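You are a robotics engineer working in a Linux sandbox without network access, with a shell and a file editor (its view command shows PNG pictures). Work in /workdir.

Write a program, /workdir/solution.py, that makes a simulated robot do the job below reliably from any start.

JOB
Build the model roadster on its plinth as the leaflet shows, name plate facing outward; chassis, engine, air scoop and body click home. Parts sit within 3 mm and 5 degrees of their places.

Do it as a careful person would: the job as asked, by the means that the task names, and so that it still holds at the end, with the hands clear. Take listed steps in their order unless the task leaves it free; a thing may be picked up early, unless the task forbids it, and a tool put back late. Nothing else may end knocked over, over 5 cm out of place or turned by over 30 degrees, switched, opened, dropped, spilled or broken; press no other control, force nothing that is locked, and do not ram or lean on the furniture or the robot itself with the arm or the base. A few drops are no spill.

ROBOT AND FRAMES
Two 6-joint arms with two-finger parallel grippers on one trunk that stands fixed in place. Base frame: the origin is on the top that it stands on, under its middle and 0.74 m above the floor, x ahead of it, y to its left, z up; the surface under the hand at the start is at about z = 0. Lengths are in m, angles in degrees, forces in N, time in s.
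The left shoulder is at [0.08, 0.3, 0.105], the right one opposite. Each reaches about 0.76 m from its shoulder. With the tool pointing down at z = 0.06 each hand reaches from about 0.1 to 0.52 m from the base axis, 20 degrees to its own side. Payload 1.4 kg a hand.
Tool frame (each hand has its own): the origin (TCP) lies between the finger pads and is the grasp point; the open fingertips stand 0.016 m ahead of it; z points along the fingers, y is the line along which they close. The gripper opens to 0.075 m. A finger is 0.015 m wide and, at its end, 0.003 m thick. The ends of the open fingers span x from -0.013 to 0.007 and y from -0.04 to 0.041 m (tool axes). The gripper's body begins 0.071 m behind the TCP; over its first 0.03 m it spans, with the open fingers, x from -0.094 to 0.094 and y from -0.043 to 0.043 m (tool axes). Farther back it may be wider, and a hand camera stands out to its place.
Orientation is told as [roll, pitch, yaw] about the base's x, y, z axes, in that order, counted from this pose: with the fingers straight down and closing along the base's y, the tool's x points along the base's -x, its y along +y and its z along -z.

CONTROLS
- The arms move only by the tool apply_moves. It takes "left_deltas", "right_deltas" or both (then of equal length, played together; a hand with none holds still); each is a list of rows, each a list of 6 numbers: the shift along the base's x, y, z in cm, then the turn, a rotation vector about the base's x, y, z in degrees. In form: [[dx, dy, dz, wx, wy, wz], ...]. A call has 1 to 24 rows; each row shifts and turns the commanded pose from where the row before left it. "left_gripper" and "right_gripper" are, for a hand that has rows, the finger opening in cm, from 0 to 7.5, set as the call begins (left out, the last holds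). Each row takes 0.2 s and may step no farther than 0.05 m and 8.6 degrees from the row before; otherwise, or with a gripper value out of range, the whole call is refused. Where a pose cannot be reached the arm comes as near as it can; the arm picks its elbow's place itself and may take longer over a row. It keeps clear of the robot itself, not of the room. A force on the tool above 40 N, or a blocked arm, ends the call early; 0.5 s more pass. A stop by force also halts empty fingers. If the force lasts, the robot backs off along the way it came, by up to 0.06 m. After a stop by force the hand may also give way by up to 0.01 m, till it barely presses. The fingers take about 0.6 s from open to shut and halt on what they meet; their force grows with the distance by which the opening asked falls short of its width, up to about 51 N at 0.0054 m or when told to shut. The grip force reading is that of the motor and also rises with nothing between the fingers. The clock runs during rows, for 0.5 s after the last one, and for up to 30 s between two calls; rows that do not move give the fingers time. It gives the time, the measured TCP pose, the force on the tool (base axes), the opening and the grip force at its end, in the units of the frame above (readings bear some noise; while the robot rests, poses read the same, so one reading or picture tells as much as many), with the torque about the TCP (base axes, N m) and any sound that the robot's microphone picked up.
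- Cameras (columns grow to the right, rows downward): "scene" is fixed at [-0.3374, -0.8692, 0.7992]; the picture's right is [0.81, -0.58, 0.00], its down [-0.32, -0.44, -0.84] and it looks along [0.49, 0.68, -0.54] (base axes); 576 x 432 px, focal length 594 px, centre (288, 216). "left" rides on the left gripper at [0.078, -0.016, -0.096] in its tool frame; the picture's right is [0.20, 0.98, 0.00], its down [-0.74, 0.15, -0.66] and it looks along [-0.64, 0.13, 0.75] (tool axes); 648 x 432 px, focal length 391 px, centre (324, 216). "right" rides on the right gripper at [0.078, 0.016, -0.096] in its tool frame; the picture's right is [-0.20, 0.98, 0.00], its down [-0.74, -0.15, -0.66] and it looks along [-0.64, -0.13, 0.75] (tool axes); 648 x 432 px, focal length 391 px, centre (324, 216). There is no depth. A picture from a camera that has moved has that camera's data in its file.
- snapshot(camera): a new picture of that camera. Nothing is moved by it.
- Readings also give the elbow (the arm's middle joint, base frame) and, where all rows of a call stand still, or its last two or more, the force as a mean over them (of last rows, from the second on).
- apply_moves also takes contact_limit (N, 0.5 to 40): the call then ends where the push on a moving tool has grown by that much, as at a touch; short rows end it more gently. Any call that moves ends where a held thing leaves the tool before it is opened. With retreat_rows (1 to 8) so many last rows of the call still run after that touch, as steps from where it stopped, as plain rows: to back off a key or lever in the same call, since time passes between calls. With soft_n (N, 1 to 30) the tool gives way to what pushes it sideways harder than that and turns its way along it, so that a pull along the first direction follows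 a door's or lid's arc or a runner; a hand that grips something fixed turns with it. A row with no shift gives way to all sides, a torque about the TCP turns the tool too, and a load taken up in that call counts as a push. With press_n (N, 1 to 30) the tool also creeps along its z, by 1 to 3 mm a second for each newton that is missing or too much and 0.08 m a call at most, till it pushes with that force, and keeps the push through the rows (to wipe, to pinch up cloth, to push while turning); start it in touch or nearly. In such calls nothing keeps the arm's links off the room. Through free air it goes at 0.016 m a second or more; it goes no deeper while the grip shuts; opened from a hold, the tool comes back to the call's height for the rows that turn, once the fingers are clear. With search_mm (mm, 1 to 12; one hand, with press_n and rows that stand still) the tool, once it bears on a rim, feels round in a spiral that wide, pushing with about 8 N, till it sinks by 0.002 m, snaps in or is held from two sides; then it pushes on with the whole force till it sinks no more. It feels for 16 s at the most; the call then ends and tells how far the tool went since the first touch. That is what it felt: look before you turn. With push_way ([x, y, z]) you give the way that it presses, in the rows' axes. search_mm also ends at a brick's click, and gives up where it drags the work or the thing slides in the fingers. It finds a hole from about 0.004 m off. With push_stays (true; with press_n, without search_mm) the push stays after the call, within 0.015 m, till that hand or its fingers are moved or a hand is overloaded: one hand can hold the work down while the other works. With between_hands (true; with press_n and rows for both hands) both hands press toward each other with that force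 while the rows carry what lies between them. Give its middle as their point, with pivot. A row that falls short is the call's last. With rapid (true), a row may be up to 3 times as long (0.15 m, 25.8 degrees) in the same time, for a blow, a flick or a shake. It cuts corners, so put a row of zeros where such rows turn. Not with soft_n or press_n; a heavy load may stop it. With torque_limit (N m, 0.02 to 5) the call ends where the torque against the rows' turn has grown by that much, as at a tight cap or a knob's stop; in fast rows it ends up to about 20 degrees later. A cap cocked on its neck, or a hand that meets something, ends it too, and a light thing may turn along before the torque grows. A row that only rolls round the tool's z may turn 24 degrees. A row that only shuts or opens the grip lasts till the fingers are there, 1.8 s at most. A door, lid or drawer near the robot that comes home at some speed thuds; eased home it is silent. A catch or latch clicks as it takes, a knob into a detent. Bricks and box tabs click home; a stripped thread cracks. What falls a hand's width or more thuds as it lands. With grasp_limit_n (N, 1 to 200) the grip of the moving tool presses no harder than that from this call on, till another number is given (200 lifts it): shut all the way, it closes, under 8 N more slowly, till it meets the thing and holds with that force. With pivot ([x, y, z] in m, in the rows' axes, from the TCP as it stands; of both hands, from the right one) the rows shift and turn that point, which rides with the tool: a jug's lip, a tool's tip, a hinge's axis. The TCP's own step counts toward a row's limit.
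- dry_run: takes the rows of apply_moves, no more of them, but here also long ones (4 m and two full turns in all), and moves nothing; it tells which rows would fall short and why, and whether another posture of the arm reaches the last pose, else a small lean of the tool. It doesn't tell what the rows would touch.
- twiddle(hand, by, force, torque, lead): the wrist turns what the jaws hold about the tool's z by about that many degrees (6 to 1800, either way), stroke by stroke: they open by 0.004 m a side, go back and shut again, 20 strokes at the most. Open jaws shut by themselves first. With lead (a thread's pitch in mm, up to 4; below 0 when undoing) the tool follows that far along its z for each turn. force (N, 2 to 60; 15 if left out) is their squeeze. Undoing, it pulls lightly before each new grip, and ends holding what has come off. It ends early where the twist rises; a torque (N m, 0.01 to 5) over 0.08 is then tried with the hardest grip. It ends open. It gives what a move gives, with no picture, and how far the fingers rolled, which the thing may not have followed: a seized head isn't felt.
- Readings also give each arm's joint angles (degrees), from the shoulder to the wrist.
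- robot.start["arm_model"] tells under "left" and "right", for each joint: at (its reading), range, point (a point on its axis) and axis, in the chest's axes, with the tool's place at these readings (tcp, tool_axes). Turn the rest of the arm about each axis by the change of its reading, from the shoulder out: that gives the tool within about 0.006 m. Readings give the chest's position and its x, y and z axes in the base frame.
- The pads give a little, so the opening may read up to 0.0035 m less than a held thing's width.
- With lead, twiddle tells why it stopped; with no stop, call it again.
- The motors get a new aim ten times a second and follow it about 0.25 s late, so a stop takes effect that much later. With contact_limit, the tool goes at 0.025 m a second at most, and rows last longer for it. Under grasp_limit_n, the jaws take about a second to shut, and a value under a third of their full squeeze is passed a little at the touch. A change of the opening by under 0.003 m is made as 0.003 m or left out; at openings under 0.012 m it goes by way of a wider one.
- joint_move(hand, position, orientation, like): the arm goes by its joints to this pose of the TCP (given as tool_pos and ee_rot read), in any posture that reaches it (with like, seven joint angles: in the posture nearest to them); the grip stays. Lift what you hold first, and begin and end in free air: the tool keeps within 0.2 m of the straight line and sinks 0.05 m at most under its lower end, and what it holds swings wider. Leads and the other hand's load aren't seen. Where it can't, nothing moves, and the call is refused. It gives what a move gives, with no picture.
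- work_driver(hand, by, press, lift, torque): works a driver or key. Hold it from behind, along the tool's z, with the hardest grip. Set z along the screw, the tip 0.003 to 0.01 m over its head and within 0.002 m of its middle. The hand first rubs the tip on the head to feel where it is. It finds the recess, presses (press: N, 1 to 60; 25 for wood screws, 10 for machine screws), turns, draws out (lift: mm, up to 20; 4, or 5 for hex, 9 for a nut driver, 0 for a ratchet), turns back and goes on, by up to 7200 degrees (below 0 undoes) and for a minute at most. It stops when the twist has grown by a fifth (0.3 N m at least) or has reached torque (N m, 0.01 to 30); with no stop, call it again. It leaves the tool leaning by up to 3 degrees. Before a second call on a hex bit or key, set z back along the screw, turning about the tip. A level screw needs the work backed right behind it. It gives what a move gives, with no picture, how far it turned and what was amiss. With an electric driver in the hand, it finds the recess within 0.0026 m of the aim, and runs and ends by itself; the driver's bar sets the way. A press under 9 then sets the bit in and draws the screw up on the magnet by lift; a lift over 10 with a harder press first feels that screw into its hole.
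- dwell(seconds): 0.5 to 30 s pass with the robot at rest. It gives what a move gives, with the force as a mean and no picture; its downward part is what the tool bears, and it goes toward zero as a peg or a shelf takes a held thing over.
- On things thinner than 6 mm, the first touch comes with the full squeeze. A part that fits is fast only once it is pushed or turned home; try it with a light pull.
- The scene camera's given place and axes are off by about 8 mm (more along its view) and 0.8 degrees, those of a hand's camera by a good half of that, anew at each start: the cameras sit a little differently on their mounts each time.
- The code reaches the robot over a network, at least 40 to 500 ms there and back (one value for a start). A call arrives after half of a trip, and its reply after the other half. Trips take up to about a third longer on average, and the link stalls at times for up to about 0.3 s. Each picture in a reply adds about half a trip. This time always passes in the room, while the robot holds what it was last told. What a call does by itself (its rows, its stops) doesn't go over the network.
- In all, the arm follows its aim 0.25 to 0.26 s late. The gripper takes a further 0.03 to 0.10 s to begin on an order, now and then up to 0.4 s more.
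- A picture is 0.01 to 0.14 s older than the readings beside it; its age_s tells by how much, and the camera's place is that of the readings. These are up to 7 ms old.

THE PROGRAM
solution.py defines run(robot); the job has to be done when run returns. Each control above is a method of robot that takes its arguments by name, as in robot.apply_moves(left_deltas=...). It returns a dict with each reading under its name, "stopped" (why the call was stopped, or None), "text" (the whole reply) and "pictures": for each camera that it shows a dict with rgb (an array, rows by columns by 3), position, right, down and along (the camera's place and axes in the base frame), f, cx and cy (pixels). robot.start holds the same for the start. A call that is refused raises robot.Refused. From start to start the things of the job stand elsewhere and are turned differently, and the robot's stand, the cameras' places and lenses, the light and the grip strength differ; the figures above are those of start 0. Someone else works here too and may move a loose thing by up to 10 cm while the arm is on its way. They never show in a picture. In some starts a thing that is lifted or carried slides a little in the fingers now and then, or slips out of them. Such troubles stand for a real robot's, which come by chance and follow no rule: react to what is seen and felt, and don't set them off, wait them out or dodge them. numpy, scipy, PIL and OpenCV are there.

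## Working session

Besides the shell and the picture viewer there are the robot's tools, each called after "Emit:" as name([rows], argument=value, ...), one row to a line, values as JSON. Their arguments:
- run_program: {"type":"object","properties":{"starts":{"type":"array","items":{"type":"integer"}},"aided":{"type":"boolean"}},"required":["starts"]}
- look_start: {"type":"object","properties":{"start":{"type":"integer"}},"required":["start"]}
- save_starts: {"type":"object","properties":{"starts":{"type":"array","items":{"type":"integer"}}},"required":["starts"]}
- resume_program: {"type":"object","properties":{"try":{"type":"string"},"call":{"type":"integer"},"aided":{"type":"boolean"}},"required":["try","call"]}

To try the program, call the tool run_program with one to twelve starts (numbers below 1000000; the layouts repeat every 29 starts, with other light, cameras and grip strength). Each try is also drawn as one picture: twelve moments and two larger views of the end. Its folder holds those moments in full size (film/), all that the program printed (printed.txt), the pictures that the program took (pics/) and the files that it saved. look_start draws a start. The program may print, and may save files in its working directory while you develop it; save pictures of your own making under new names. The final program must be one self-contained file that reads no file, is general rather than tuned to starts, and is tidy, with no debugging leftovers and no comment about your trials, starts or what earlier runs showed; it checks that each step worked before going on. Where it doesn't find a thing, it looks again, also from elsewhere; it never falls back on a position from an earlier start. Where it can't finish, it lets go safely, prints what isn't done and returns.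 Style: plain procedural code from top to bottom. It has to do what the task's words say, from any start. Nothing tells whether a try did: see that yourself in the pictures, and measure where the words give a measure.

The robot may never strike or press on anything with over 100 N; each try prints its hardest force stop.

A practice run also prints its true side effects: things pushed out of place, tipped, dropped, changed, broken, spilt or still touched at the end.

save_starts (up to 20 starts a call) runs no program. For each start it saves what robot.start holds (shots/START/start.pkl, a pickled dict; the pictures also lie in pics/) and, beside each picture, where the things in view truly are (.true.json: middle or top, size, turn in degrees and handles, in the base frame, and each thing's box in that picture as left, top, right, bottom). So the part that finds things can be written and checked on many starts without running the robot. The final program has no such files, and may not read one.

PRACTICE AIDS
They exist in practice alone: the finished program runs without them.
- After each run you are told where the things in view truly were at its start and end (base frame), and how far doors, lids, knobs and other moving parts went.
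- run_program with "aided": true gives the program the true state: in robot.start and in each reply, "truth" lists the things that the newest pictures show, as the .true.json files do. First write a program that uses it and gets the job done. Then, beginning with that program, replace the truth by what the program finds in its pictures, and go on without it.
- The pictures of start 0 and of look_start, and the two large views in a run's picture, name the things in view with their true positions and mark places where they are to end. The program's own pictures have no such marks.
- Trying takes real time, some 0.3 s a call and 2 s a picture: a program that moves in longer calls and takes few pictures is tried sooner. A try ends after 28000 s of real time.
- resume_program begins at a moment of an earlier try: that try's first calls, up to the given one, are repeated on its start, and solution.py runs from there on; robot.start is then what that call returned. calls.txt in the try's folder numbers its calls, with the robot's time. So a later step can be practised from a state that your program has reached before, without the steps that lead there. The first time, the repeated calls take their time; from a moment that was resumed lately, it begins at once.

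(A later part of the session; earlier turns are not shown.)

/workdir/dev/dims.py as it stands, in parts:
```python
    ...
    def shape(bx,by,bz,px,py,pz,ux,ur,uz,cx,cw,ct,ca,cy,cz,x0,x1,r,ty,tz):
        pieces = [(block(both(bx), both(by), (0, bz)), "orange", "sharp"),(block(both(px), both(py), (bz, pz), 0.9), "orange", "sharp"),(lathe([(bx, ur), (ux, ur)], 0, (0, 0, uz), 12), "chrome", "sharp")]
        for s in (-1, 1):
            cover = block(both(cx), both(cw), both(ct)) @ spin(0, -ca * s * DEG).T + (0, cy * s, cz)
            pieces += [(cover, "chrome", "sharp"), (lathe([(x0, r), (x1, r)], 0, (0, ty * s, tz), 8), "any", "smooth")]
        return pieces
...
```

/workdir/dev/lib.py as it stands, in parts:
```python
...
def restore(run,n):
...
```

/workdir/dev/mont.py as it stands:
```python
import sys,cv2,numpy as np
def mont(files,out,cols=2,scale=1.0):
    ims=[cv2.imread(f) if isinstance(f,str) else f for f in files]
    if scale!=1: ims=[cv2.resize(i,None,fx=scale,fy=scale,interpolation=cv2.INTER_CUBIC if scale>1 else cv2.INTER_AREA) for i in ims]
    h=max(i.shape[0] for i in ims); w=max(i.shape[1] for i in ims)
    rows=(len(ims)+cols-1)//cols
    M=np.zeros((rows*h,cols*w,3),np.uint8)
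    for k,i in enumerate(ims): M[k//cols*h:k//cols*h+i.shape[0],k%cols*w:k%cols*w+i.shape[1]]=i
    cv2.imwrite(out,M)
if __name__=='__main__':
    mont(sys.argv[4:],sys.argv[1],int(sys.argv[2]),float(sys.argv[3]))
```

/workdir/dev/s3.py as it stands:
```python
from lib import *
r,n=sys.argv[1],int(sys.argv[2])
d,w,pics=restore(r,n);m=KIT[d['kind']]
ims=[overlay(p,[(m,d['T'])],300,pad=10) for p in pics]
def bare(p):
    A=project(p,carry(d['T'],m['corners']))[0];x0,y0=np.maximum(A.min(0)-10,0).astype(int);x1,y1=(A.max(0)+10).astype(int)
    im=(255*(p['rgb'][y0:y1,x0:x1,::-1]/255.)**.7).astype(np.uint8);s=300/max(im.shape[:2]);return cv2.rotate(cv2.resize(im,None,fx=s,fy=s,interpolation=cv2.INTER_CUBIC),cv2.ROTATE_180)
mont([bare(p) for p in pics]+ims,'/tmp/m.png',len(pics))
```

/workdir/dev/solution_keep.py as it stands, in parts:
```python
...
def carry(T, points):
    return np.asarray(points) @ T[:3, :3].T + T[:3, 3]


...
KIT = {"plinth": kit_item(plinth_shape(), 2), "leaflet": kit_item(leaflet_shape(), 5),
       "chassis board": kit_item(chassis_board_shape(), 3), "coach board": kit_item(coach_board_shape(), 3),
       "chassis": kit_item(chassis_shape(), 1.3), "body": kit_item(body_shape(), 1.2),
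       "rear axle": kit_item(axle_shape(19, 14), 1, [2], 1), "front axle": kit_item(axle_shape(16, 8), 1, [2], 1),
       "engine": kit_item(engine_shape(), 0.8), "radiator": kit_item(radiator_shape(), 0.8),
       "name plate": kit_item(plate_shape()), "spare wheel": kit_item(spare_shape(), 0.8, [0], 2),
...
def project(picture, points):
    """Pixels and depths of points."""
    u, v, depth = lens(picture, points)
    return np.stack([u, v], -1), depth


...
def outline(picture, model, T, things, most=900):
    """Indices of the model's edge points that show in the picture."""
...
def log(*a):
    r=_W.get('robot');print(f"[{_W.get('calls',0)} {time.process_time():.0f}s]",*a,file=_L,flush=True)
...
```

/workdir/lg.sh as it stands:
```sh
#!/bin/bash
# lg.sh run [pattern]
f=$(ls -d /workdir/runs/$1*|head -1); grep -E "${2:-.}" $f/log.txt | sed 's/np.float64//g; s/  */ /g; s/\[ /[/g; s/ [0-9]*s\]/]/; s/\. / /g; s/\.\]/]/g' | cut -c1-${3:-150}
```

```bash
cd /workdir/dev && python s3.py 022_start2 45 && cp /tmp/m.png /tmp/a.png && python s3.py 022_start2 50 && cp /tmp/m.png /tmp/b.png && python -c "
import cv2,numpy as np
a,b=cv2.imread('/tmp/a.png'),cv2.imread('/tmp/b.png');w=max(a.shape[1],b.shape[1])
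cv2.imwrite('/tmp/m.png',np.vstack([np.pad(i,((0,0),(0,w-i.shape[1]),(0,0))) for i in (a,b)]))"; cd ..; ./lg.sh 022_start2 "" 200 | grep -v "stops so" | sed -n '/DONE radiator/,/DONE air/p' | head -40; grep -o '"air scoop"[^}]*' shots/2/pics/000_scene.true.json shots/2/*.json 2>/dev/null | head -3
```

```text
[219] DONE radiator
[226] inspect air scoop #42 [385 365 15] yaw 40 up [0.0, -0.0, 1.0] [(0.8, 0), (0.75, 90), (0.74, 89), (0.66, 179)] 3.0
[230] inspect air scoop #43 [385 364 15] yaw 42 up [0.0, 0.0, 1.0] [(0.74, 0), (0.72, 89), (0.7, 89), (0.63, 179)] 5.0
[230] PLAN air scoop left final width 14 tilt 0 0 cost 0.3
[232] refit air scoop #44 0.43 [0 0.1 -0 0.8 0.1 1.4]
[238] inspect air scoop #45 [385 365 13] yaw 42 up [-0.0, -0.0, 1.0] [(1.0, 0), (0.85, 90), (0.82, 89), (0.72, 179)] 2.8
[238] PLAN air scoop left final width 14 tilt 0 0 cost 0.3
[240] refit air scoop #46 0.44 [0.2 0.1 0 -0.1 0.5 1 ]
[246] inspect air scoop #47 [385 364 14] yaw 41 up [0.0, -0.0, 1.0] [(0.91, 0), (0.82, 89), (0.81, 90), (0.77, 179)] 2.8
[246] PLAN air scoop left final width 14 tilt 0 0 cost 0.3
[249] refit air scoop #48 0.45 [0.9 0.9 -0 -0.5 0.2 1.1]
[255] inspect air scoop #49 [385 364 14] yaw 41 up [0.0, -0.0, 1.0] [(0.91, 0), (0.83, 89), (0.83, 90), (0.78, 179)] 2.8
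[259] inspect air scoop #50 [385 364 14] yaw 42 up [0.0, 1.0, 0.0] [(0.78, 0), (0.77, 179), (0.76, 89), (0.67, 90)] 5.1
[259] PLAN air scoop left ('lay-by', (array([404., 302., 13]), 'yaw', -1, 'up', [0.0, 1.0, 0.0])) width 22 tilt 0 0 cost 16.0
[261] refit air scoop #51 0.52 [0.8 0.2 -0.1 0.1 0.1 1.5]
[267] gripped 21.1 of 22.2 [-0.6 0.7 0.5 -0.1 -0 -0 ]
[270] load #52 0.47 [-0.6 -0.1 0 0.1 8.3 -0 ]
[272] load #53 0.66 [-0.4 0 0.1 -0.2 -34.1 0.3]
[286] inspect air scoop #54 [403 308 14] yaw -1 up [-0.0, 1.0, 0.0] [(1.0, 0), (0.99, 179), (0.91, 179), (0.9, 179)] 3.1
[290] inspect air scoop #55 [403 308 14] yaw -1 up [0.0, 1.0, 0.0] [(0.95, 0), (0.93, 179), (0.9, 89), (0.81, 179)] 5.1
[290] PLAN air scoop left final width 22 tilt 37 52 cost 9.0
[293] refit air scoop #56 0.5 [1.1 -1.8 -0.1 0 -0 -1.4]
[300] gripped 21.0 of 22.2 [-0.4 -0.1 1.3 0.1 -0 -0.2]
[303] load #57 0.58 [3 -0 0 -0.1 3.2 0.1]
[307] load #58 0.7 [-1.5 0.2 2.6 -0.1 -1 0.3]
[307] refit plinth #59 0.6 [-1.5 1.6 -2.2 0.5 -0.4 0.6]
[309] load #60 0.76 [-0.2 0.4 -0.1 -0 -11.4 0 ]
[309] refit plinth #61 0.55 [-1.4 -1.1 0.4 -0.6 0.3 -0.7]
[312] hover [0.4 -0.5 8.2 -0.1 -0.1 0 ]
[313] down 0 0 [2.2 -1.6 5.1 -0.5 -0.9 -0 ] 20.9
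[314] down 3 0 [2 -1.1 4.9 -0.2 -0.1 -0 ] 20.9
[315] down 3 5 [-0.6 0.4 5.6 0.1 0.2 -0.2] 20.9
[316] down 2 7 [-6.3 4 1.3 1.2 1.1 0.6] 20.9
[317] down 7 0 [-7.8 4.6 0.1 0.7 0.2 -0.1] 20.9
[318] down 12 0 [-9.2 5.5 -1.7 0.7 0.2 -0.1] 20.9
[319] down 17 0 [-10.5 7 -5.4 0.8 0.4 0 ] 20.9
[320] !! ["left hand out of reach, approached as far as the arm can: row 2 (row 2: the arm would meet the robot's body; short by 0.005 m and 1.0 degrees)"] None
[320] down 22 0 [-12.4 8.5 -8.1 0.8 0.5 0.1] 20.9
[321] !! ["left hand out of reach, approached as far as the arm can: row 1 (row 1: the arm would meet the robot's body; short by 0.024 m and 5.0 degrees)"] None
[321] down 27 0 [-12.5 8.3 -8.1 0.6 0.5 0.1] 20.9
shots/2/pics/000_scene.true.json:"air scoop", "centre": [0.388, 0.357, 0.014], "size": [0.022, 0.014, 0.015], "yaw": 42.0, "tilt": 0, "foot_top_z": [0.006, 0.021], "box": [99, 294, 116, 306]
```

View /tmp/m.png

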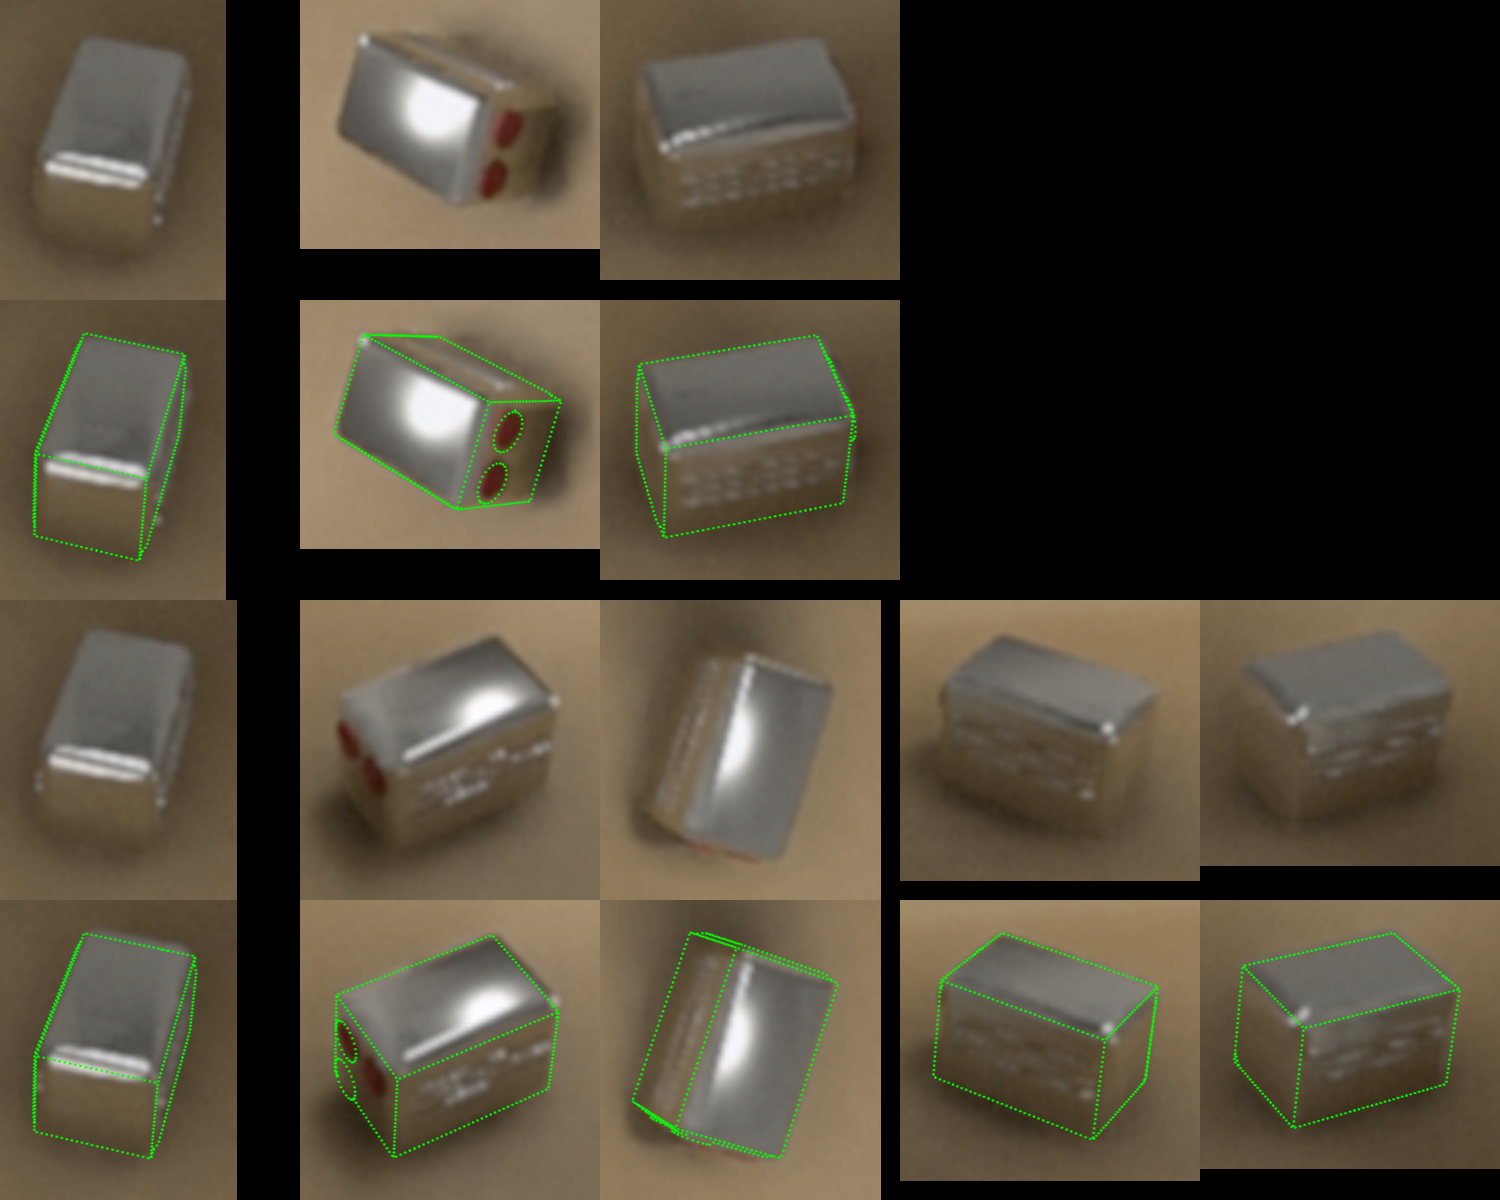

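```bash
cd /workdir; ./lg.sh 022_start2 "" 230 | grep -v "stops so" | sed -n '/^\[322/,/DONE air/p' | head -24; sed -n 318,345p runs/022_start2/calls.txt | cut -c1-150; python - <<'E'
import re,glob,collections,numpy as np
R=collections.defaultdict(list);L=collections.defaultdict(list);D=collections.defaultdict(list)
for f in glob.glob('/workdir/runs/022*/log.txt'):
    k=None;last=None
    for l in open(f):
        if m:=re.search(r'refit ([a-z ]+) #\d+ ([\d.]+)',l): R[m[1]].append(float(m[2]))
        if m:=re.search(r'PLAN ([a-z ]+?) (left|right|none)',l): k=m[1]
        if m:=re.search(r'load #\d+ ([\d.]+)',l): L[k].append(float(m[1]))
        if m:=re.search(r'down (\S+) (\S+) \[([^\]]*)',l):
            v=np.array(m[3].split(),float)
            if float(m[1]) in(6,7): last=(round(np.hypot(*v[:2]),1),v[2])
        if 'DONE' in l and last: D[k].append(last[0]);last=None
for n,X in (('refit',R),('load',L),('lateral',D)):
    for k,v in X.items(): print(n,k,len(v),np.percentile(v,[0,10,50,90,100]).round(2))
E
```

```text
[322] !! ["left hand out of reach, approached as far as the arm can: row 1 (row 1: the arm would meet the robot's body; short by 0.022 m and 5.0 degrees)"] None
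[322] down 33 0 [-12.5 8.3 -8.1 0.6 0.5 0.1] 20.9
[323] down 1 0 [-12.5 8.3 -8.1 0.6 0.4 0.1] 20.9
[365] survey [('chass', 387, 426), ('coach', 284, -181), ('plint', 253, 81), ('leafl', 572, 97), ('body', 234, -240), ('name ', 371, -215), ('spare', 302, -244), ('seat', 314, -138), ('seat', 237, -51), ('winds', 351, -112), ('air
[373] inspect air scoop #62 [324 343 13] yaw -5 up [-0.0, 1.0, 0.0] [(0.86, 0), (0.73, 179), (0.71, 89), (0.68, 179)] 3.1
[373] PLAN air scoop left final width 22 tilt 37 52 cost 9.5
[375] refit air scoop #63 0.5 [0.5 -0.3 -0 0.2 -0.2 1.1]
[381] gripped 21.0 of 22.2 [-1.1 -0.8 0.9 0.2 -0.3 -0.1]
[384] load #64 0.49 [2.5 -0.1 0.1 0 -4.9 -0.1]
[388] load #65 0.75 [-1.8 0.3 3.9 -0 2.7 0.1]
[388] refit plinth #66 0.64 [-2 1.7 -0.7 0.2 0.3 -0.4]
[390] load #67 0.78 [-0.1 0 0 0 0.2 -0.1]
[390] refit plinth #68 0.57 [0.4 0.1 -0.3 0 -0.3 0.3]
[391] hover [-0.1 0.3 8.3 -0.1 0.2 0.1]
[392] down 0 0 [3.4 -1.7 3.8 -0.4 -0.6 -0.1] 21.0
[393] down 3 0 [3 -2 2.9 -0.2 -0.2 -0.1] 21.0
[394] down 7 0 [2.5 -1.7 2.1 -0.2 0 0 ] 21.0
[395] down 12 0 [0.6 -0.7 0.3 0.2 0.8 0.2] 21.0
[396] down 17 0 [-0.1 0.6 -3.5 0.4 1 0.5] 21.0
[397] down 22 0 [-3.7 2.7 -10.4 0.8 1.7 0.5] 21.0
[398] down 1 0 [1.7 -1.6 -1.1 -1.4 -1.1 -0.1] 21.0
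[402] DONE air scoop
318 601.4 s apply_moves
319 602.7 s apply_moves
320 603.8 s apply_moves
321 604.6 s apply_moves
322 605.5 s apply_moves
323 606.7 s apply_moves
324 607.8 s apply_moves
325 609.4 s apply_moves
326 611.1 s apply_moves
327 613.1 s apply_moves
328 617.9 s apply_moves
329 618.7 s apply_moves
330 620.6 s apply_moves
331 622.0 s apply_moves
332 623.3 s apply_moves
333 628.9 s apply_moves
334 631.6 s apply_moves
335 631.7 s snapshot
336 634.1 s apply_moves
337 634.2 s snapshot
338 636.8 s apply_moves
339 636.9 s snapshot
340 639.2 s apply_moves
341 639.3 s snapshot
342 641.5 s apply_moves
343 641.7 s snapshot
344 644.5 s apply_moves
345 644.6 s snapshot
refit rear axle 8 [0.68 0.69 0.74 0.81 0.84]
refit plinth 288 [0.47 0.55 0.66 0.73 0.93]
refit front axle 8 [0.66 0.68 0.72 0.83 0.83]
refit chassis 18 [0.62 0.64 0.76 0.78 0.79]
refit engine 8 [0.52 0.57 0.66 0.68 0.69]
refit radiator 8 [0.61 0.63 0.66 0.75 0.76]
refit air scoop 11 [0.43 0.44 0.52 0.62 0.71]
refit seat 17 [0.6  0.63 0.71 0.82 0.88]
refit body 5 [0.68 0.68 0.75 0.76 0.77]
refit spare wheel 6 [0.66 0.66 0.74 0.82 0.83]
refit windscreen 5 [0.57 0.57 0.62 0.71 0.71]
refit name plate 4 [0.63 0.64 0.7  0.75 0.75]
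load rear axle 24 [0.63 0.65 0.71 0.79 0.8 ]
load front axle 24 [0.65 0.68 0.74 0.81 0.85]
load chassis 25 [0.54 0.58 0.63 0.76 0.78]
load engine 34 [0.55 0.58 0.62 0.72 0.74]
load radiator 22 [0.5  0.57 0.72 0.8  0.86]
load air scoop 22 [0.47 0.54 0.67 0.75 0.78]
load seat 64 [0.47 0.59 0.7  0.84 0.9 ]
load body 26 [0.53 0.57 0.66 0.73 0.75]
load spare wheel 18 [0.73 0.74 0.77 0.84 0.86]
load windscreen 25 [0.54 0.59 0.68 0.76 0.78]
load name plate 12 [0.63 0.63 0.78 0.84 0.85]
lateral rear axle 8 [0.5  0.57 0.7  1.   1.  ]
lateral front axle 8 [0.2  0.41 1.   1.16 1.3 ]
lateral chassis 7 [0.9  1.02 1.6  2.02 2.2 ]
lateral engine 7 [0.3  0.3  0.8  1.64 1.7 ]
lateral radiator 6 [0.7  0.7  0.95 2.3  3.1 ]
lateral air scoop 5 [0.3  0.42 1.7  2.84 3.  ]
lateral seat 10 [0.4  0.58 0.9  1.75 2.2 ]
lateral body 5 [0.1  0.26 0.6  1.92 2.2 ]
lateral spare wheel 5 [0.8  0.88 1.2  1.7  1.9 ]
lateral windscreen 4 [0.2  0.29 0.85 1.41 1.5 ]
lateral name plate 4 [0.2  0.23 0.5  0.84 0.9 ]
```

```bash
cd /workdir; ./lg.sh 022_start18 "survey|inspect rad" 330 | tail -8; cat dev/p5.py; cd dev; python p5.py 022_start18 $(grep -o "inspect radiator #[0-9]*" ../runs/022_start18/log.txt | tail -1 | cut -d# -f2)
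```

```text
[705] survey [('chass', 369, 343), ('coach', 352, -211), ('plint', 355, 86), ('leafl', 613, 41), ('body', 284, -234), ('radia', 500, 268), ('name ', 439, -243), ('spare', 371, -274), ('seat', 387, -95), ('seat', 467, -231), ('winds', 421, -139), ('air s', 496, 265)]
[716] inspect radiator #69 [503 265 5] yaw 17 up [1.0, 0.0, -0.02] [(1.39, 0), (1.23, 179), (0.83, 90), (0.76, 179)] 1.3
[750] survey [('chass', 369, 343), ('coach', 352, -211), ('plint', 355, 86), ('leafl', 613, 41), ('body', 283, -234), ('radia', 501, 266), ('name ', 439, -243), ('spare', 371, -274), ('seat', 467, -231), ('seat', 387, -95), ('winds', 417, -139), ('air s', 251, 382)]
[761] inspect radiator #70 [502 265 6] yaw -68 up [1.0, 0.01, -0.08] [(0.39, 0), (0.36, 177), (0.35, 179), (0.32, 97)] 3.3
[767] inspect radiator #71 [504 265 4] yaw 34 up [1.0, 0.01, -0.02] [(0.58, 0), (0.48, 179), (0.38, 91), (0.35, 90)] 5.2
[802] survey [('chass', 369, 343), ('coach', 352, -211), ('plint', 355, 86), ('leafl', 613, 41), ('body', 284, -234), ('radia', 503, 267), ('name ', 439, -242), ('spare', 371, -274), ('seat', 387, -95), ('seat', 468, -231), ('winds', 418, -140), ('air s', 490, 266)]
[810] inspect radiator #72 [502 267 6] yaw 7 up [1.0, -0.0, -0.04] [(1.06, 0), (0.89, 179), (0.56, 179), (0.56, 179)] 1.6
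[844] survey [('chass', 369, 343), ('coach', 352, -211), ('plint', 355, 86), ('leafl', 613, 41), ('body', 284, -234), ('radia', 498, 265), ('name ', 440, -243), ('spare', 371, -274), ('seat', 387, -95), ('seat', 468, -231), ('winds', 422, -139), ('air s', 489, 266)]
from lib import *
import time
run_,n=sys.argv[1],int(sys.argv[2]);d,w,pics=restore(run_,n)
th=[t for t in w['things'] if t['kind']==d['kind'] and not t['built']][0];th['pose']=d['T']
step=[s for s in STEPS if s[0]==d['kind']][-1];goal=place_for(w,step)
G,W,B,C=grasps_of(th['kind'])
print(len(G))
for nm,T,built in(('src',th['pose'],False),('goal',goal,True)):
  for arm in w['arms']:
    c=reach_costs(arm,T@G);idx=np.flatnonzero(np.isfinite(c))
    out=[]
    for g in idx[np.argsort(c[idx])][:7]:
        tool=T@G[g];things=bodies(w['things'],[th]);coming=angles_for(arm,np.array([backed(tool,by) for by in np.linspace(0,STAND_OFF,5)]))
        op=min(W[g]+(.006 if built else .009),.075)
        P=carry(tool,finger_points(op));gs={t['kind']:round(float(gaps([(t['model'],t['pose'])],P,.02).min()/MM),1) for t in w['things'] if t is not th}
        k=min(gs,key=gs.get)
        out.append(f"g{g} c{c[g]:.1f} st{stance(w,arm,th,T,G[g],W[g],built)[0]:.1f} room{room(w,arm,coming,op,things).min()/MM:.1f} {k[:5]}{gs[k]}")
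    print(nm,arm['hand'],len(idx),' | '.join(out))
t=time.time();leg=plan(w,th,goal);print(leg and (leg['arm']['hand'],leg['final'],leg['cost']),time.time()-t)
239
src left 14 g167 c0.1 stinf room-10.7 leafl-10.7 | g215 c0.1 stinf room-3.2 air s-3.0 | g214 c0.1 stinf room-3.8 air s-3.0 | g168 c0.1 stinf room-17.2 leafl-17.2 | g166 c0.2 stinf room-4.4 leafl-4.4 | g213 c0.2 stinf room-3.3 air s-3.2 | g216 c0.2 stinf room-3.6 air s-3.6
src right 0 
goal left 32 g84 c0.1 st1.8 room1.3 engin1.3 | g132 c0.1 st0.0 room8.2 engin8.2 | g131 c0.1 st0.5 room8.3 engin8.3 | g83 c0.1 st3.2 room1.3 engin1.3 | g113 c0.1 st0.0 room8.9 engin8.9 | g85 c0.2 st2.1 room1.1 engin1.1 | g133 c0.2 st0.0 room8.2 engin8.2
goal right 18 g35 c0.2 st2.5 room1.1 engin1.1 | g133 c0.2 st0.6 room8.2 engin8.2 | g36 c0.3 stinf room1.3 engin1.3 | g34 c0.5 st2.3 room1.0 engin1.0 | g134 c0.5 st0.0 room9.0 engin9.0 | g132 c0.9 stinf room8.2 engin8.2 | g33 c1.0 st2.5 room0.8 engin0.8
None 1.365595817565918
```

View /workdir/runs/022_start18/end.jpg

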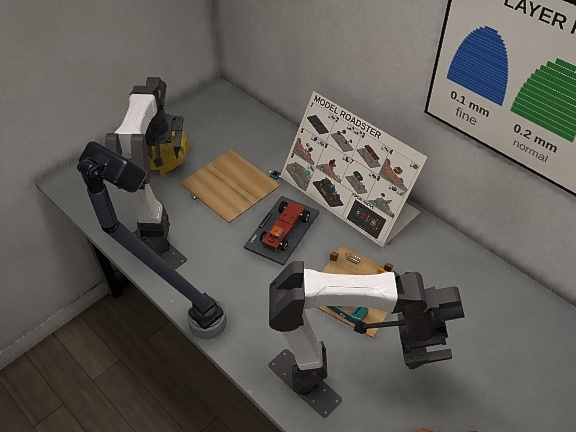

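```bash
cd /workdir/dev; cat > s7.py <<'E'
from lib import *
r,n=sys.argv[1],int(sys.argv[2]);pad=int(sys.argv[3]) if len(sys.argv)>3 else 70
d,w,pics=restore(r,n);m=KIT[d['kind']];ims=[]
for p in pics:
    B=[(m,d['T'])]+[(t['model'],t['pose']) for t in w['things'] if t['kind']!=d['kind']]
    im=(255*(p['rgb'][:,:,::-1]/255.)**.7).astype(np.uint8);im=cv2.resize(im,None,fx=2.5,fy=2.5,interpolation=cv2.INTER_CUBIC)
    for k,(mm,T) in enumerate(B):
        for u,v in (project(p,carry(T,mm['edge'][outline(p,mm,T,B,3000)]))[0]+.5)*2.5-.5: cv2.circle(im,(int(u*16),int(v*16)),8,(0,255,0) if k==0 else (255,0,255),-1,cv2.LINE_8,4)
    u,v=(project(p,carry(d['T'],m['middle']))[0]*2.5).astype(int);q=int(pad*2.5);im=np.pad(im,((q,q),(q,q),(0,0)))[v:v+2*q,u:u+2*q]
    ims.append(cv2.rotate(im,cv2.ROTATE_180))
mont(ims,'/tmp/m.png',3)
E
python s7.py 022_start18 71 90; grep -ho '"name": "\(model radiator\|roadster leaflet\|air scoop\)"[^}]*' ../shots/18/pics/000_scene.true.json | cut -c1-220
```

```text
"name": "model radiator", "centre": [0.511, 0.263, 0.006], "size": [0.012, 0.047, 0.03], "yaw": 12.0, "tilt": 90, "foot_top_z": [0.0, 0.012], "box": [269, 170, 282, 180]
"name": "air scoop", "centre": [0.262, 0.378, 0.008], "size": [0.022, 0.014, 0.015], "yaw": 86.0, "tilt": 0, "foot_top_z": [0.0, 0.015], "box": [190, 192, 198, 201]
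"name": "roadster leaflet", "centre": [0.616, 0.039, 0.133], "size": [0.42, 0.193, 0.265], "yaw": -89.0, "tilt": 0, "foot_top_z": [0.0, 0.265], "box": [281, 91, 428, 226]
```

View /tmp/m.png

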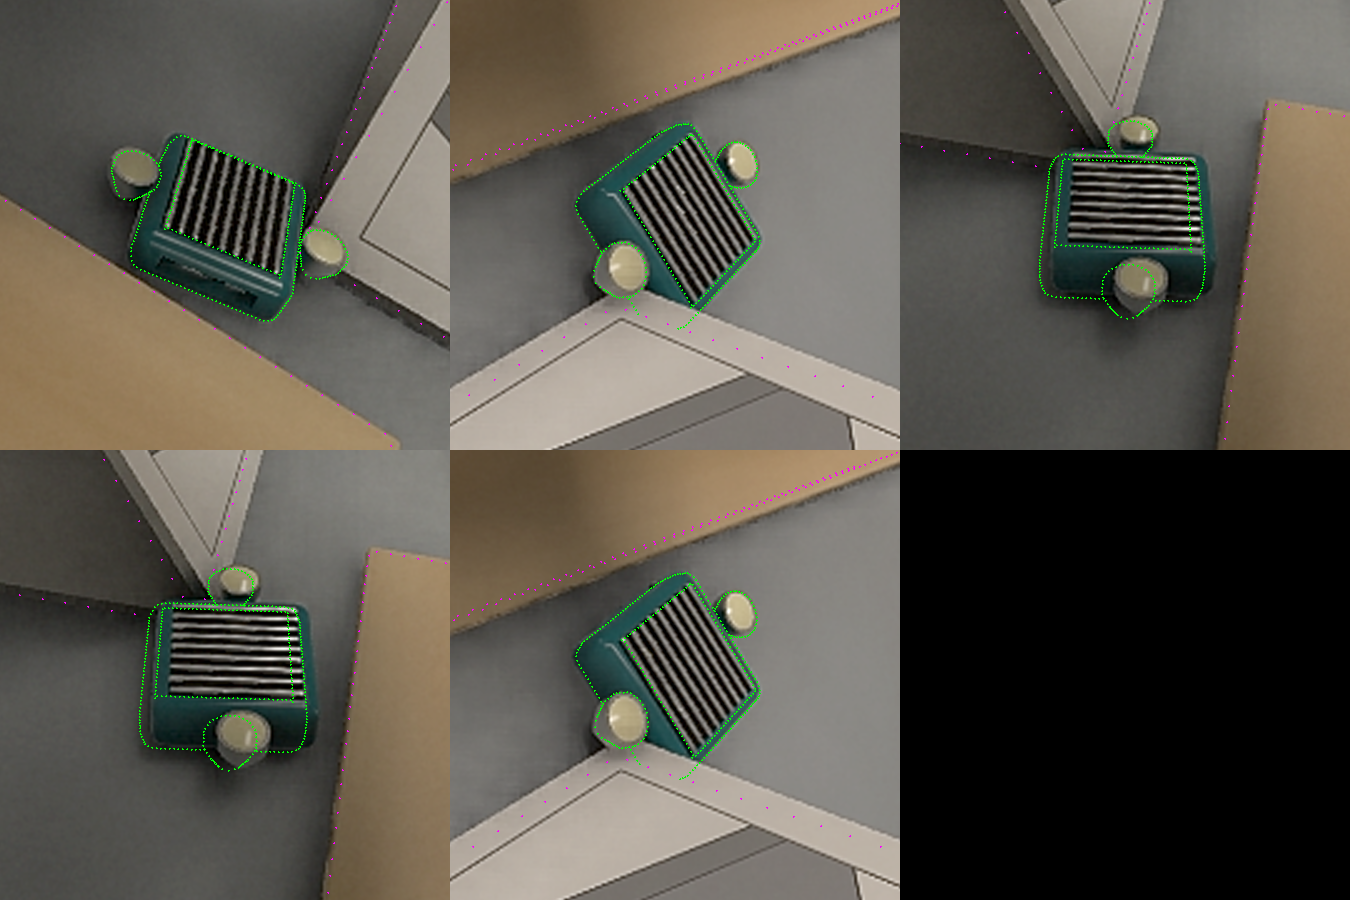

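```bash
cd /workdir; ./lg.sh 022_start9 "" 130 | grep -v "stops so" | sed -n '/DONE spare/,$p' | head -62
```

```text
[482] DONE spare wheel
[490] inspect windscreen #107 [465 -254 22] yaw 178 up [-0.1, 0.01, 1.0] [(1.4, 0), (1.08, 2), (0.93, 6), (0.88, 179)] 2.0
[490] PLAN windscreen right final width 4 tilt 15 15 cost 1.1
[492] refit windscreen #108 0.62 [1 -0.4 -0 -0.1 -0.3 -0.5]
[498] gripped 2.9 of 3.8 [0.5 0 -1 0.2 0.1 -0.1]
[501] load #109 0.6 [0.1 0 0 0.8 7.5 0.9]
[504] load #110 0.68 [0.2 0.1 0 1.2 7.7 0.9]
[504] refit plinth #111 0.61 [2.2 0.5 -0.4 -0.2 0.2 0.5]
[506] load #112 0.66 [0.5 0.1 -0 -0.4 8.6 0.5]
[506] refit plinth #113 0.61 [-0.6 -0.2 0.1 -0.2 -0 0 ]
[509] hover [-0.2 0.1 14.5 0.2 -0.1 -0.3]
[510] down 0 0 [1.9 2.3 8.6 0.6 -0.4 -0.3] 2.9
[511] down 3 0 [1.5 2 8.4 0.3 0 -0.3] 2.9
[512] down 3 5 [0.6 2.4 8.1 0.4 0.1 -0.1] 2.9
[513] down 2 7 [-1.3 1.3 6.2 0.4 0.4 -0 ] 2.9
[514] down 2.5 10 [-1.7 1.1 6.1 0.4 0.6 -0 ] 2.9
[515] down 1 0 [-2 1.6 6.8 0.2 0.5 0.1] 2.9
[519] load #114 0.64 [-0.8 -0.8 -0 0.5 1.4 0 ]
[519] refit plinth #115 0.6 [-0.3 -0.6 0 0.1 -0.1 0.5]
[522] hover [-0.5 0.1 10.1 -0 0.4 0 ]
[523] down 0 0 [0.3 1.1 8.8 0.5 -0.3 0.1] 2.9
[524] down 3 0 [-0.1 0.9 9 0.3 -0.1 0.1] 2.9
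[525] down 3 5 [-0.5 1.8 8.3 0.4 -0.1 0.1] 2.9
[526] down 2 7 [-1.2 1 8.9 0.5 0.2 0.1] 2.9
[527] down 2.5 10 [-2.4 -0.5 8.4 0.3 0.4 0 ] 2.9
[528] down 1 0 [-2.1 -0.4 8.8 0.4 0.2 0.1] 2.9
[531] load #116 0.68 [-2.8 -0.5 -0 0.4 1 -0.2]
[531] refit plinth #117 0.59 [-0.2 0.7 -0.2 0.1 -0 0.3]
[534] hover [1 1.3 11.6 0.2 -0.4 0 ]
[535] down 0 0 [0.9 2 11.2 0.7 -0.7 0 ] 2.9
[536] down 3 0 [0.5 1.7 11.3 0.2 -0 0 ] 2.9
[537] down 3 5 [0.9 3 10 0.1 -0.6 -0.2] 2.9
[538] down 2 7 [0.6 1.5 10.1 0.1 -0.4 0 ] 2.9
[539] down 2.5 10 [1.1 0.4 10 -0.3 -0.4 -0.1] 2.9
[540] down 1 0 [1.3 0.6 10.2 -0.3 -0.4 -0.1] 2.9
[544] load #118 0.64 [-0.3 -0.1 -0 1.1 -0.9 0.5]
[544] refit plinth #119 0.58 [0.1 -0.1 0.1 0.1 -0.1 0.2]
[547] hover [0.9 1 11.8 0.2 -0 0.1]
[548] down 0 0 [0.8 1.7 9.8 0.7 -0.4 0.2] 2.9
[549] down 3 0 [0.6 1.2 10.1 0.5 -0.1 0 ] 2.9
[550] down 3 5 [2 2.1 9.2 -0 -0.1 -0.2] 2.9
[551] down 2 7 [0.6 2.7 9 0.4 0.4 -0.1] 2.9
[552] down 2.5 10 [-0.4 2 9.1 0.2 0.6 -0.1] 2.9
[553] down 1 0 [-0.1 2 9.6 0.5 0.2 -0.2] 2.9
[555] load #120 0.71 [-0 0 0 0.5 -0 0.2]
[555] refit plinth #121 0.58 [-0.6 -0.6 -0 -0.1 -0 0.6]
[558] hover [0.3 0.5 10.5 0.1 -0.2 -0 ]
[559] down 0 0 [0.3 0.7 9.2 0.6 -0.6 -0.3] 2.9
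[560] down 3 0 [0.3 0.1 8.9 0.1 -0.1 -0.3] 2.9
[561] down 3 5 [0.7 0.2 8.9 0.4 -0.6 -0.3] 2.9
[562] down 2 7 [1.5 -0.3 9 -0.2 -0.8 -0.5] 2.9
[563] down 2.5 10 [1.2 -0.6 8.3 -0.4 -0.2 -0.5] 2.9
[564] down 1 0 [1.2 -0.5 8.7 -0.3 -0.2 -0.2] 2.9
[568] load #122 0.68 [0.1 0 0 0.3 0.1 0.1]
[568] refit plinth #123 0.57 [-0.5 -0.8 0.3 -0 -0.1 -0.1]
[568] hover [1.1 0 10.3 -0.5 0 -0.2]
[569] down 0 0 [1.2 1.1 9.2 0.9 -0.7 -0.1] 2.9
[570] down 3 0 [1 0.5 8.8 0.2 0.1 -0.2] 2.9
[571] down 3 5 [1 1.1 8.5 -0 0.4 -0.2] 2.9
[572] down 2 7 [1.8 -0.8 8.7 0.1 -0.8 -0.3] 2.9
[573] down 2.5 10 [1.6 -1.5 8.4 -0.1 -0.8 -0.5] 2.9
[574] down 1 0 [0.8 -0.9 8.6 -0.1 -0.4 -0.2] 2.9
```

```bash
cd /workdir; ./lg.sh 022_start18 "" 130 | grep -v "stops so" | sed -n '/DONE chassis/,/DONE engine/p' | head -60; cat dev/s6.py
```

```text
[149] DONE chassis
[155] inspect engine #26 [485 409 17] yaw -161 up [0.24, -0.08, 0.97] [(1.92, 0), (1.83, 179), (1.16, 179), (1.08, 179)] 2.6
[155] PLAN engine left final width 36 tilt 4 15 cost 1.8
[157] refit engine #27 0.68 [1.3 -0 -0.2 0.1 0.1 0.1]
[164] gripped 34.7 of 35.6 [0.7 0.9 0.3 -0 0.2 -0 ]
[167] load #28 0.61 [-3.9 0.7 -0.1 0.9 -0.6 -0.2]
[170] load #29 0.63 [-0.1 0.1 -0.1 0.2 -0.2 -0.1]
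[170] refit plinth #30 0.68 [0.4 0.3 0.6 -0.2 -0.3 0 ]
[172] load #31 0.62 [0.1 -0 -0.1 0.2 0 0.1]
[172] refit plinth #32 0.68 [0.8 1.1 -0.7 -0.1 0 0.3]
[175] hover [-0.2 0.3 8.3 0.1 0.1 0.1]
[176] down 0 0 [-0.7 0.5 4.3 0.1 0.1 0.1] 34.7
[177] down 3 0 [-0.6 0.5 4 -0.1 -0.1 -0 ] 34.7
[178] down 7 0 [-0.8 0.4 3.5 -0.1 -0.1 -0 ] 34.7
[179] down 12 0 [-1 0.4 2.9 -0.1 0.1 -0 ] 34.7
[180] down 17 0 [-1.7 0.3 2.2 0 0.2 -0.1] 34.7
[181] down 22 0 [-2 0.2 1.3 -0 0.3 -0.1] 34.7
[182] down 27 0 [-4.1 0.8 -0.7 0.2 0.5 -0.2] 34.7
[183] down 33 0 [-4.9 1.3 -4.6 -0.1 0.2 -0.2] 34.7
[184] down 1 0 [-0.9 -0.2 3.8 -0.8 -1.3 -0.2] 34.7
[187] load #33 0.62 [0.1 -0.1 -0.1 0.1 -0.2 -0.2]
[187] refit plinth #34 0.67 [-0.6 -0.7 -0.1 -0 -0 -0.2]
[188] hover [-0.1 -0.2 9.8 -0 -0 -0.2]
[189] down 0 0 [-0.3 0 4.3 0.1 0.1 -0.1] 34.7
[190] down 3 0 [-0.5 0.2 4.3 -0.1 -0.1 -0.1] 34.7
[191] down 3 5 [-0.2 -0.5 5.8 -0.4 0.1 -0.3] 34.7
[192] down 2 7 [1.4 1.6 2.1 0.2 -0.4 0.1] 34.7
[193] down 7 0 [1.4 1.6 0.1 0.1 -0.1 0 ] 34.7
[194] down 12 0 [1.1 1.5 -0.9 0.1 0 0 ] 34.7
[195] down 17 0 [0.3 0.9 -1.8 -0.1 0.3 0 ] 34.7
[196] down 22 0 [-0.2 1.3 -2.8 -0.3 0.1 -0 ] 34.7
[197] down 27 0 [-1.8 2.2 -4.9 -0.2 0.4 -0 ] 34.7
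[198] down 33 0 [-2.9 3 -9.3 -0 0.7 -0 ] 34.7
[199] down 1 0 [1.2 0.8 -0.3 -1 -1 -0 ] 34.7
[203] load #35 0.66 [-0 -0.1 0 0.4 0.5 -0 ]
[203] refit plinth #36 0.67 [0.3 0.3 -0 -0 0.1 0.2]
[205] hover [-0.3 1 9.9 0.1 0.2 -0 ]
[206] down 0 0 [0.9 -0 4.7 -0.2 -0.1 -0 ] 34.7
[207] down 3 0 [0.7 0.1 4.7 -0.1 0 -0 ] 34.7
[208] down 3 5 [-0.8 -0.3 2.1 0.2 0.2 0.2] 34.7
[209] down 7 0 [-0.8 -0.3 1.1 0.1 0.1 0.2] 34.7
[210] down 12 0 [-1.1 -0.1 0.3 -0 0.1 0.2] 34.7
[211] down 17 0 [-1.2 -0 -0.8 -0 0.1 0.2] 34.7
[212] down 22 0 [-1.8 -0 -1.7 -0.1 0.1 0.2] 34.7
[213] down 27 0 [-3.4 1.2 -4.3 0.1 0.5 0.3] 34.7
[214] down 33 0 [-4.5 1.4 -7.7 -0.2 0.5 0.3] 34.7
[215] down 1 0 [-0.8 -0.8 1.3 -1 -0.8 0.2] 34.7
[218] load #37 0.62 [-0.2 -0 0.2 0.2 0.5 0.1]
[218] refit plinth #38 0.67 [0 0.4 -0.1 0.1 -0 -0 ]
[221] hover [-0.3 0.4 9.3 0 -0.2 -0.1]
[222] down 0 0 [-0.2 -0.2 4 -0.1 -0.1 -0.1] 34.7
[223] down 3 0 [-0.2 -0.2 2.2 -0 -0 -0.1] 34.7
[224] down 7 0 [-0.6 0.2 1.5 -0 -0 0 ] 34.7
[225] down 12 0 [-0.9 0.1 0.4 -0.1 0 0 ] 34.7
[226] down 17 0 [-1.3 -0.2 -0.5 -0.2 -0 -0.1] 34.7
[227] down 22 0 [-1.9 -0.5 -1.1 -0.2 0.1 -0.1] 34.7
[228] down 27 0 [-3.6 0.4 -4.9 -0 0.6 -0.1] 34.7
[229] down 33 0 [-4.6 0.9 -7.7 -0 0.7 -0.2] 34.7
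[230] down 1 0 [-1.3 -0.7 1.4 -0.9 -0.8 -0.2] 34.7
[233] load #39 0.62 [-0.1 -0.1 0.1 0.2 -0.1 0.1]
from lib import *
# load picture with load and car drawn, zoomed about the load
ims=[]
for a in sys.argv[1:]:
    r,n=a.split(':');n=int(n);d,w,pics=restore(r,n);p=pics[0];m=KIT[d['kind']]
    d2,w2,_=restore(r,n+1);D=d2['T']@inv(w2['plinth']['pose']);car=[(t['model'],D@t['pose']) for t in car_of(w2)]
    A=project(p,carry(d['T'],m['corners']))[0];c=A.mean(0);h=max(np.ptp(A,axis=0).max()*.6+25,60)
    x0,y0=(c-h-[0,15]).clip(0).astype(int);x1,y1=(c+h-[0,15]).astype(int);S=7*60/h*.6
    for draw_ in (0,1):
        im=cv2.resize((255*(p['rgb'][y0:y1,x0:x1,::-1]/255.)**.6).astype(np.uint8),None,fx=S,fy=S,interpolation=cv2.INTER_CUBIC)
        al=[(m,d['T'])]+car
        for k,(mm,T) in enumerate(al if draw_ else []):
            for u,v in (project(p,carry(T,mm['edge'][outline(p,mm,T,al,3000)]))[0]-[x0,y0]+.5)*S-.5: cv2.circle(im,(int(u*16),int(v*16)),10,(0,255,0) if k==0 else (255,255,0),-1,cv2.LINE_8,4)
        ims.append(cv2.rotate(im,cv2.ROTATE_180))
mont(ims,'/tmp/m.png',4)
```

```bash
cd /workdir/dev; python s6.py 022_start18:31 022_start18:39 022_start9:112 022_start9:120; cd ..; ./lg.sh 022_start18 "inspect eng|PLAN eng" 170
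```

```text
[155] inspect engine #26 [485 409 17] yaw -161 up [0.24, -0.08, 0.97] [(1.92, 0), (1.83, 179), (1.16, 179), (1.08, 179)] 2.6
[155] PLAN engine left final width 36 tilt 4 15 cost 1.8
[367] inspect engine #52 [483 409 17] yaw -161 up [0.27, -0.09, 0.96] [(1.99, 0), (1.88, 179), (1.24, 179), (1.17, 179)] 2.5
[367] PLAN engine left final width 36 tilt 8 22 cost 1.8
```

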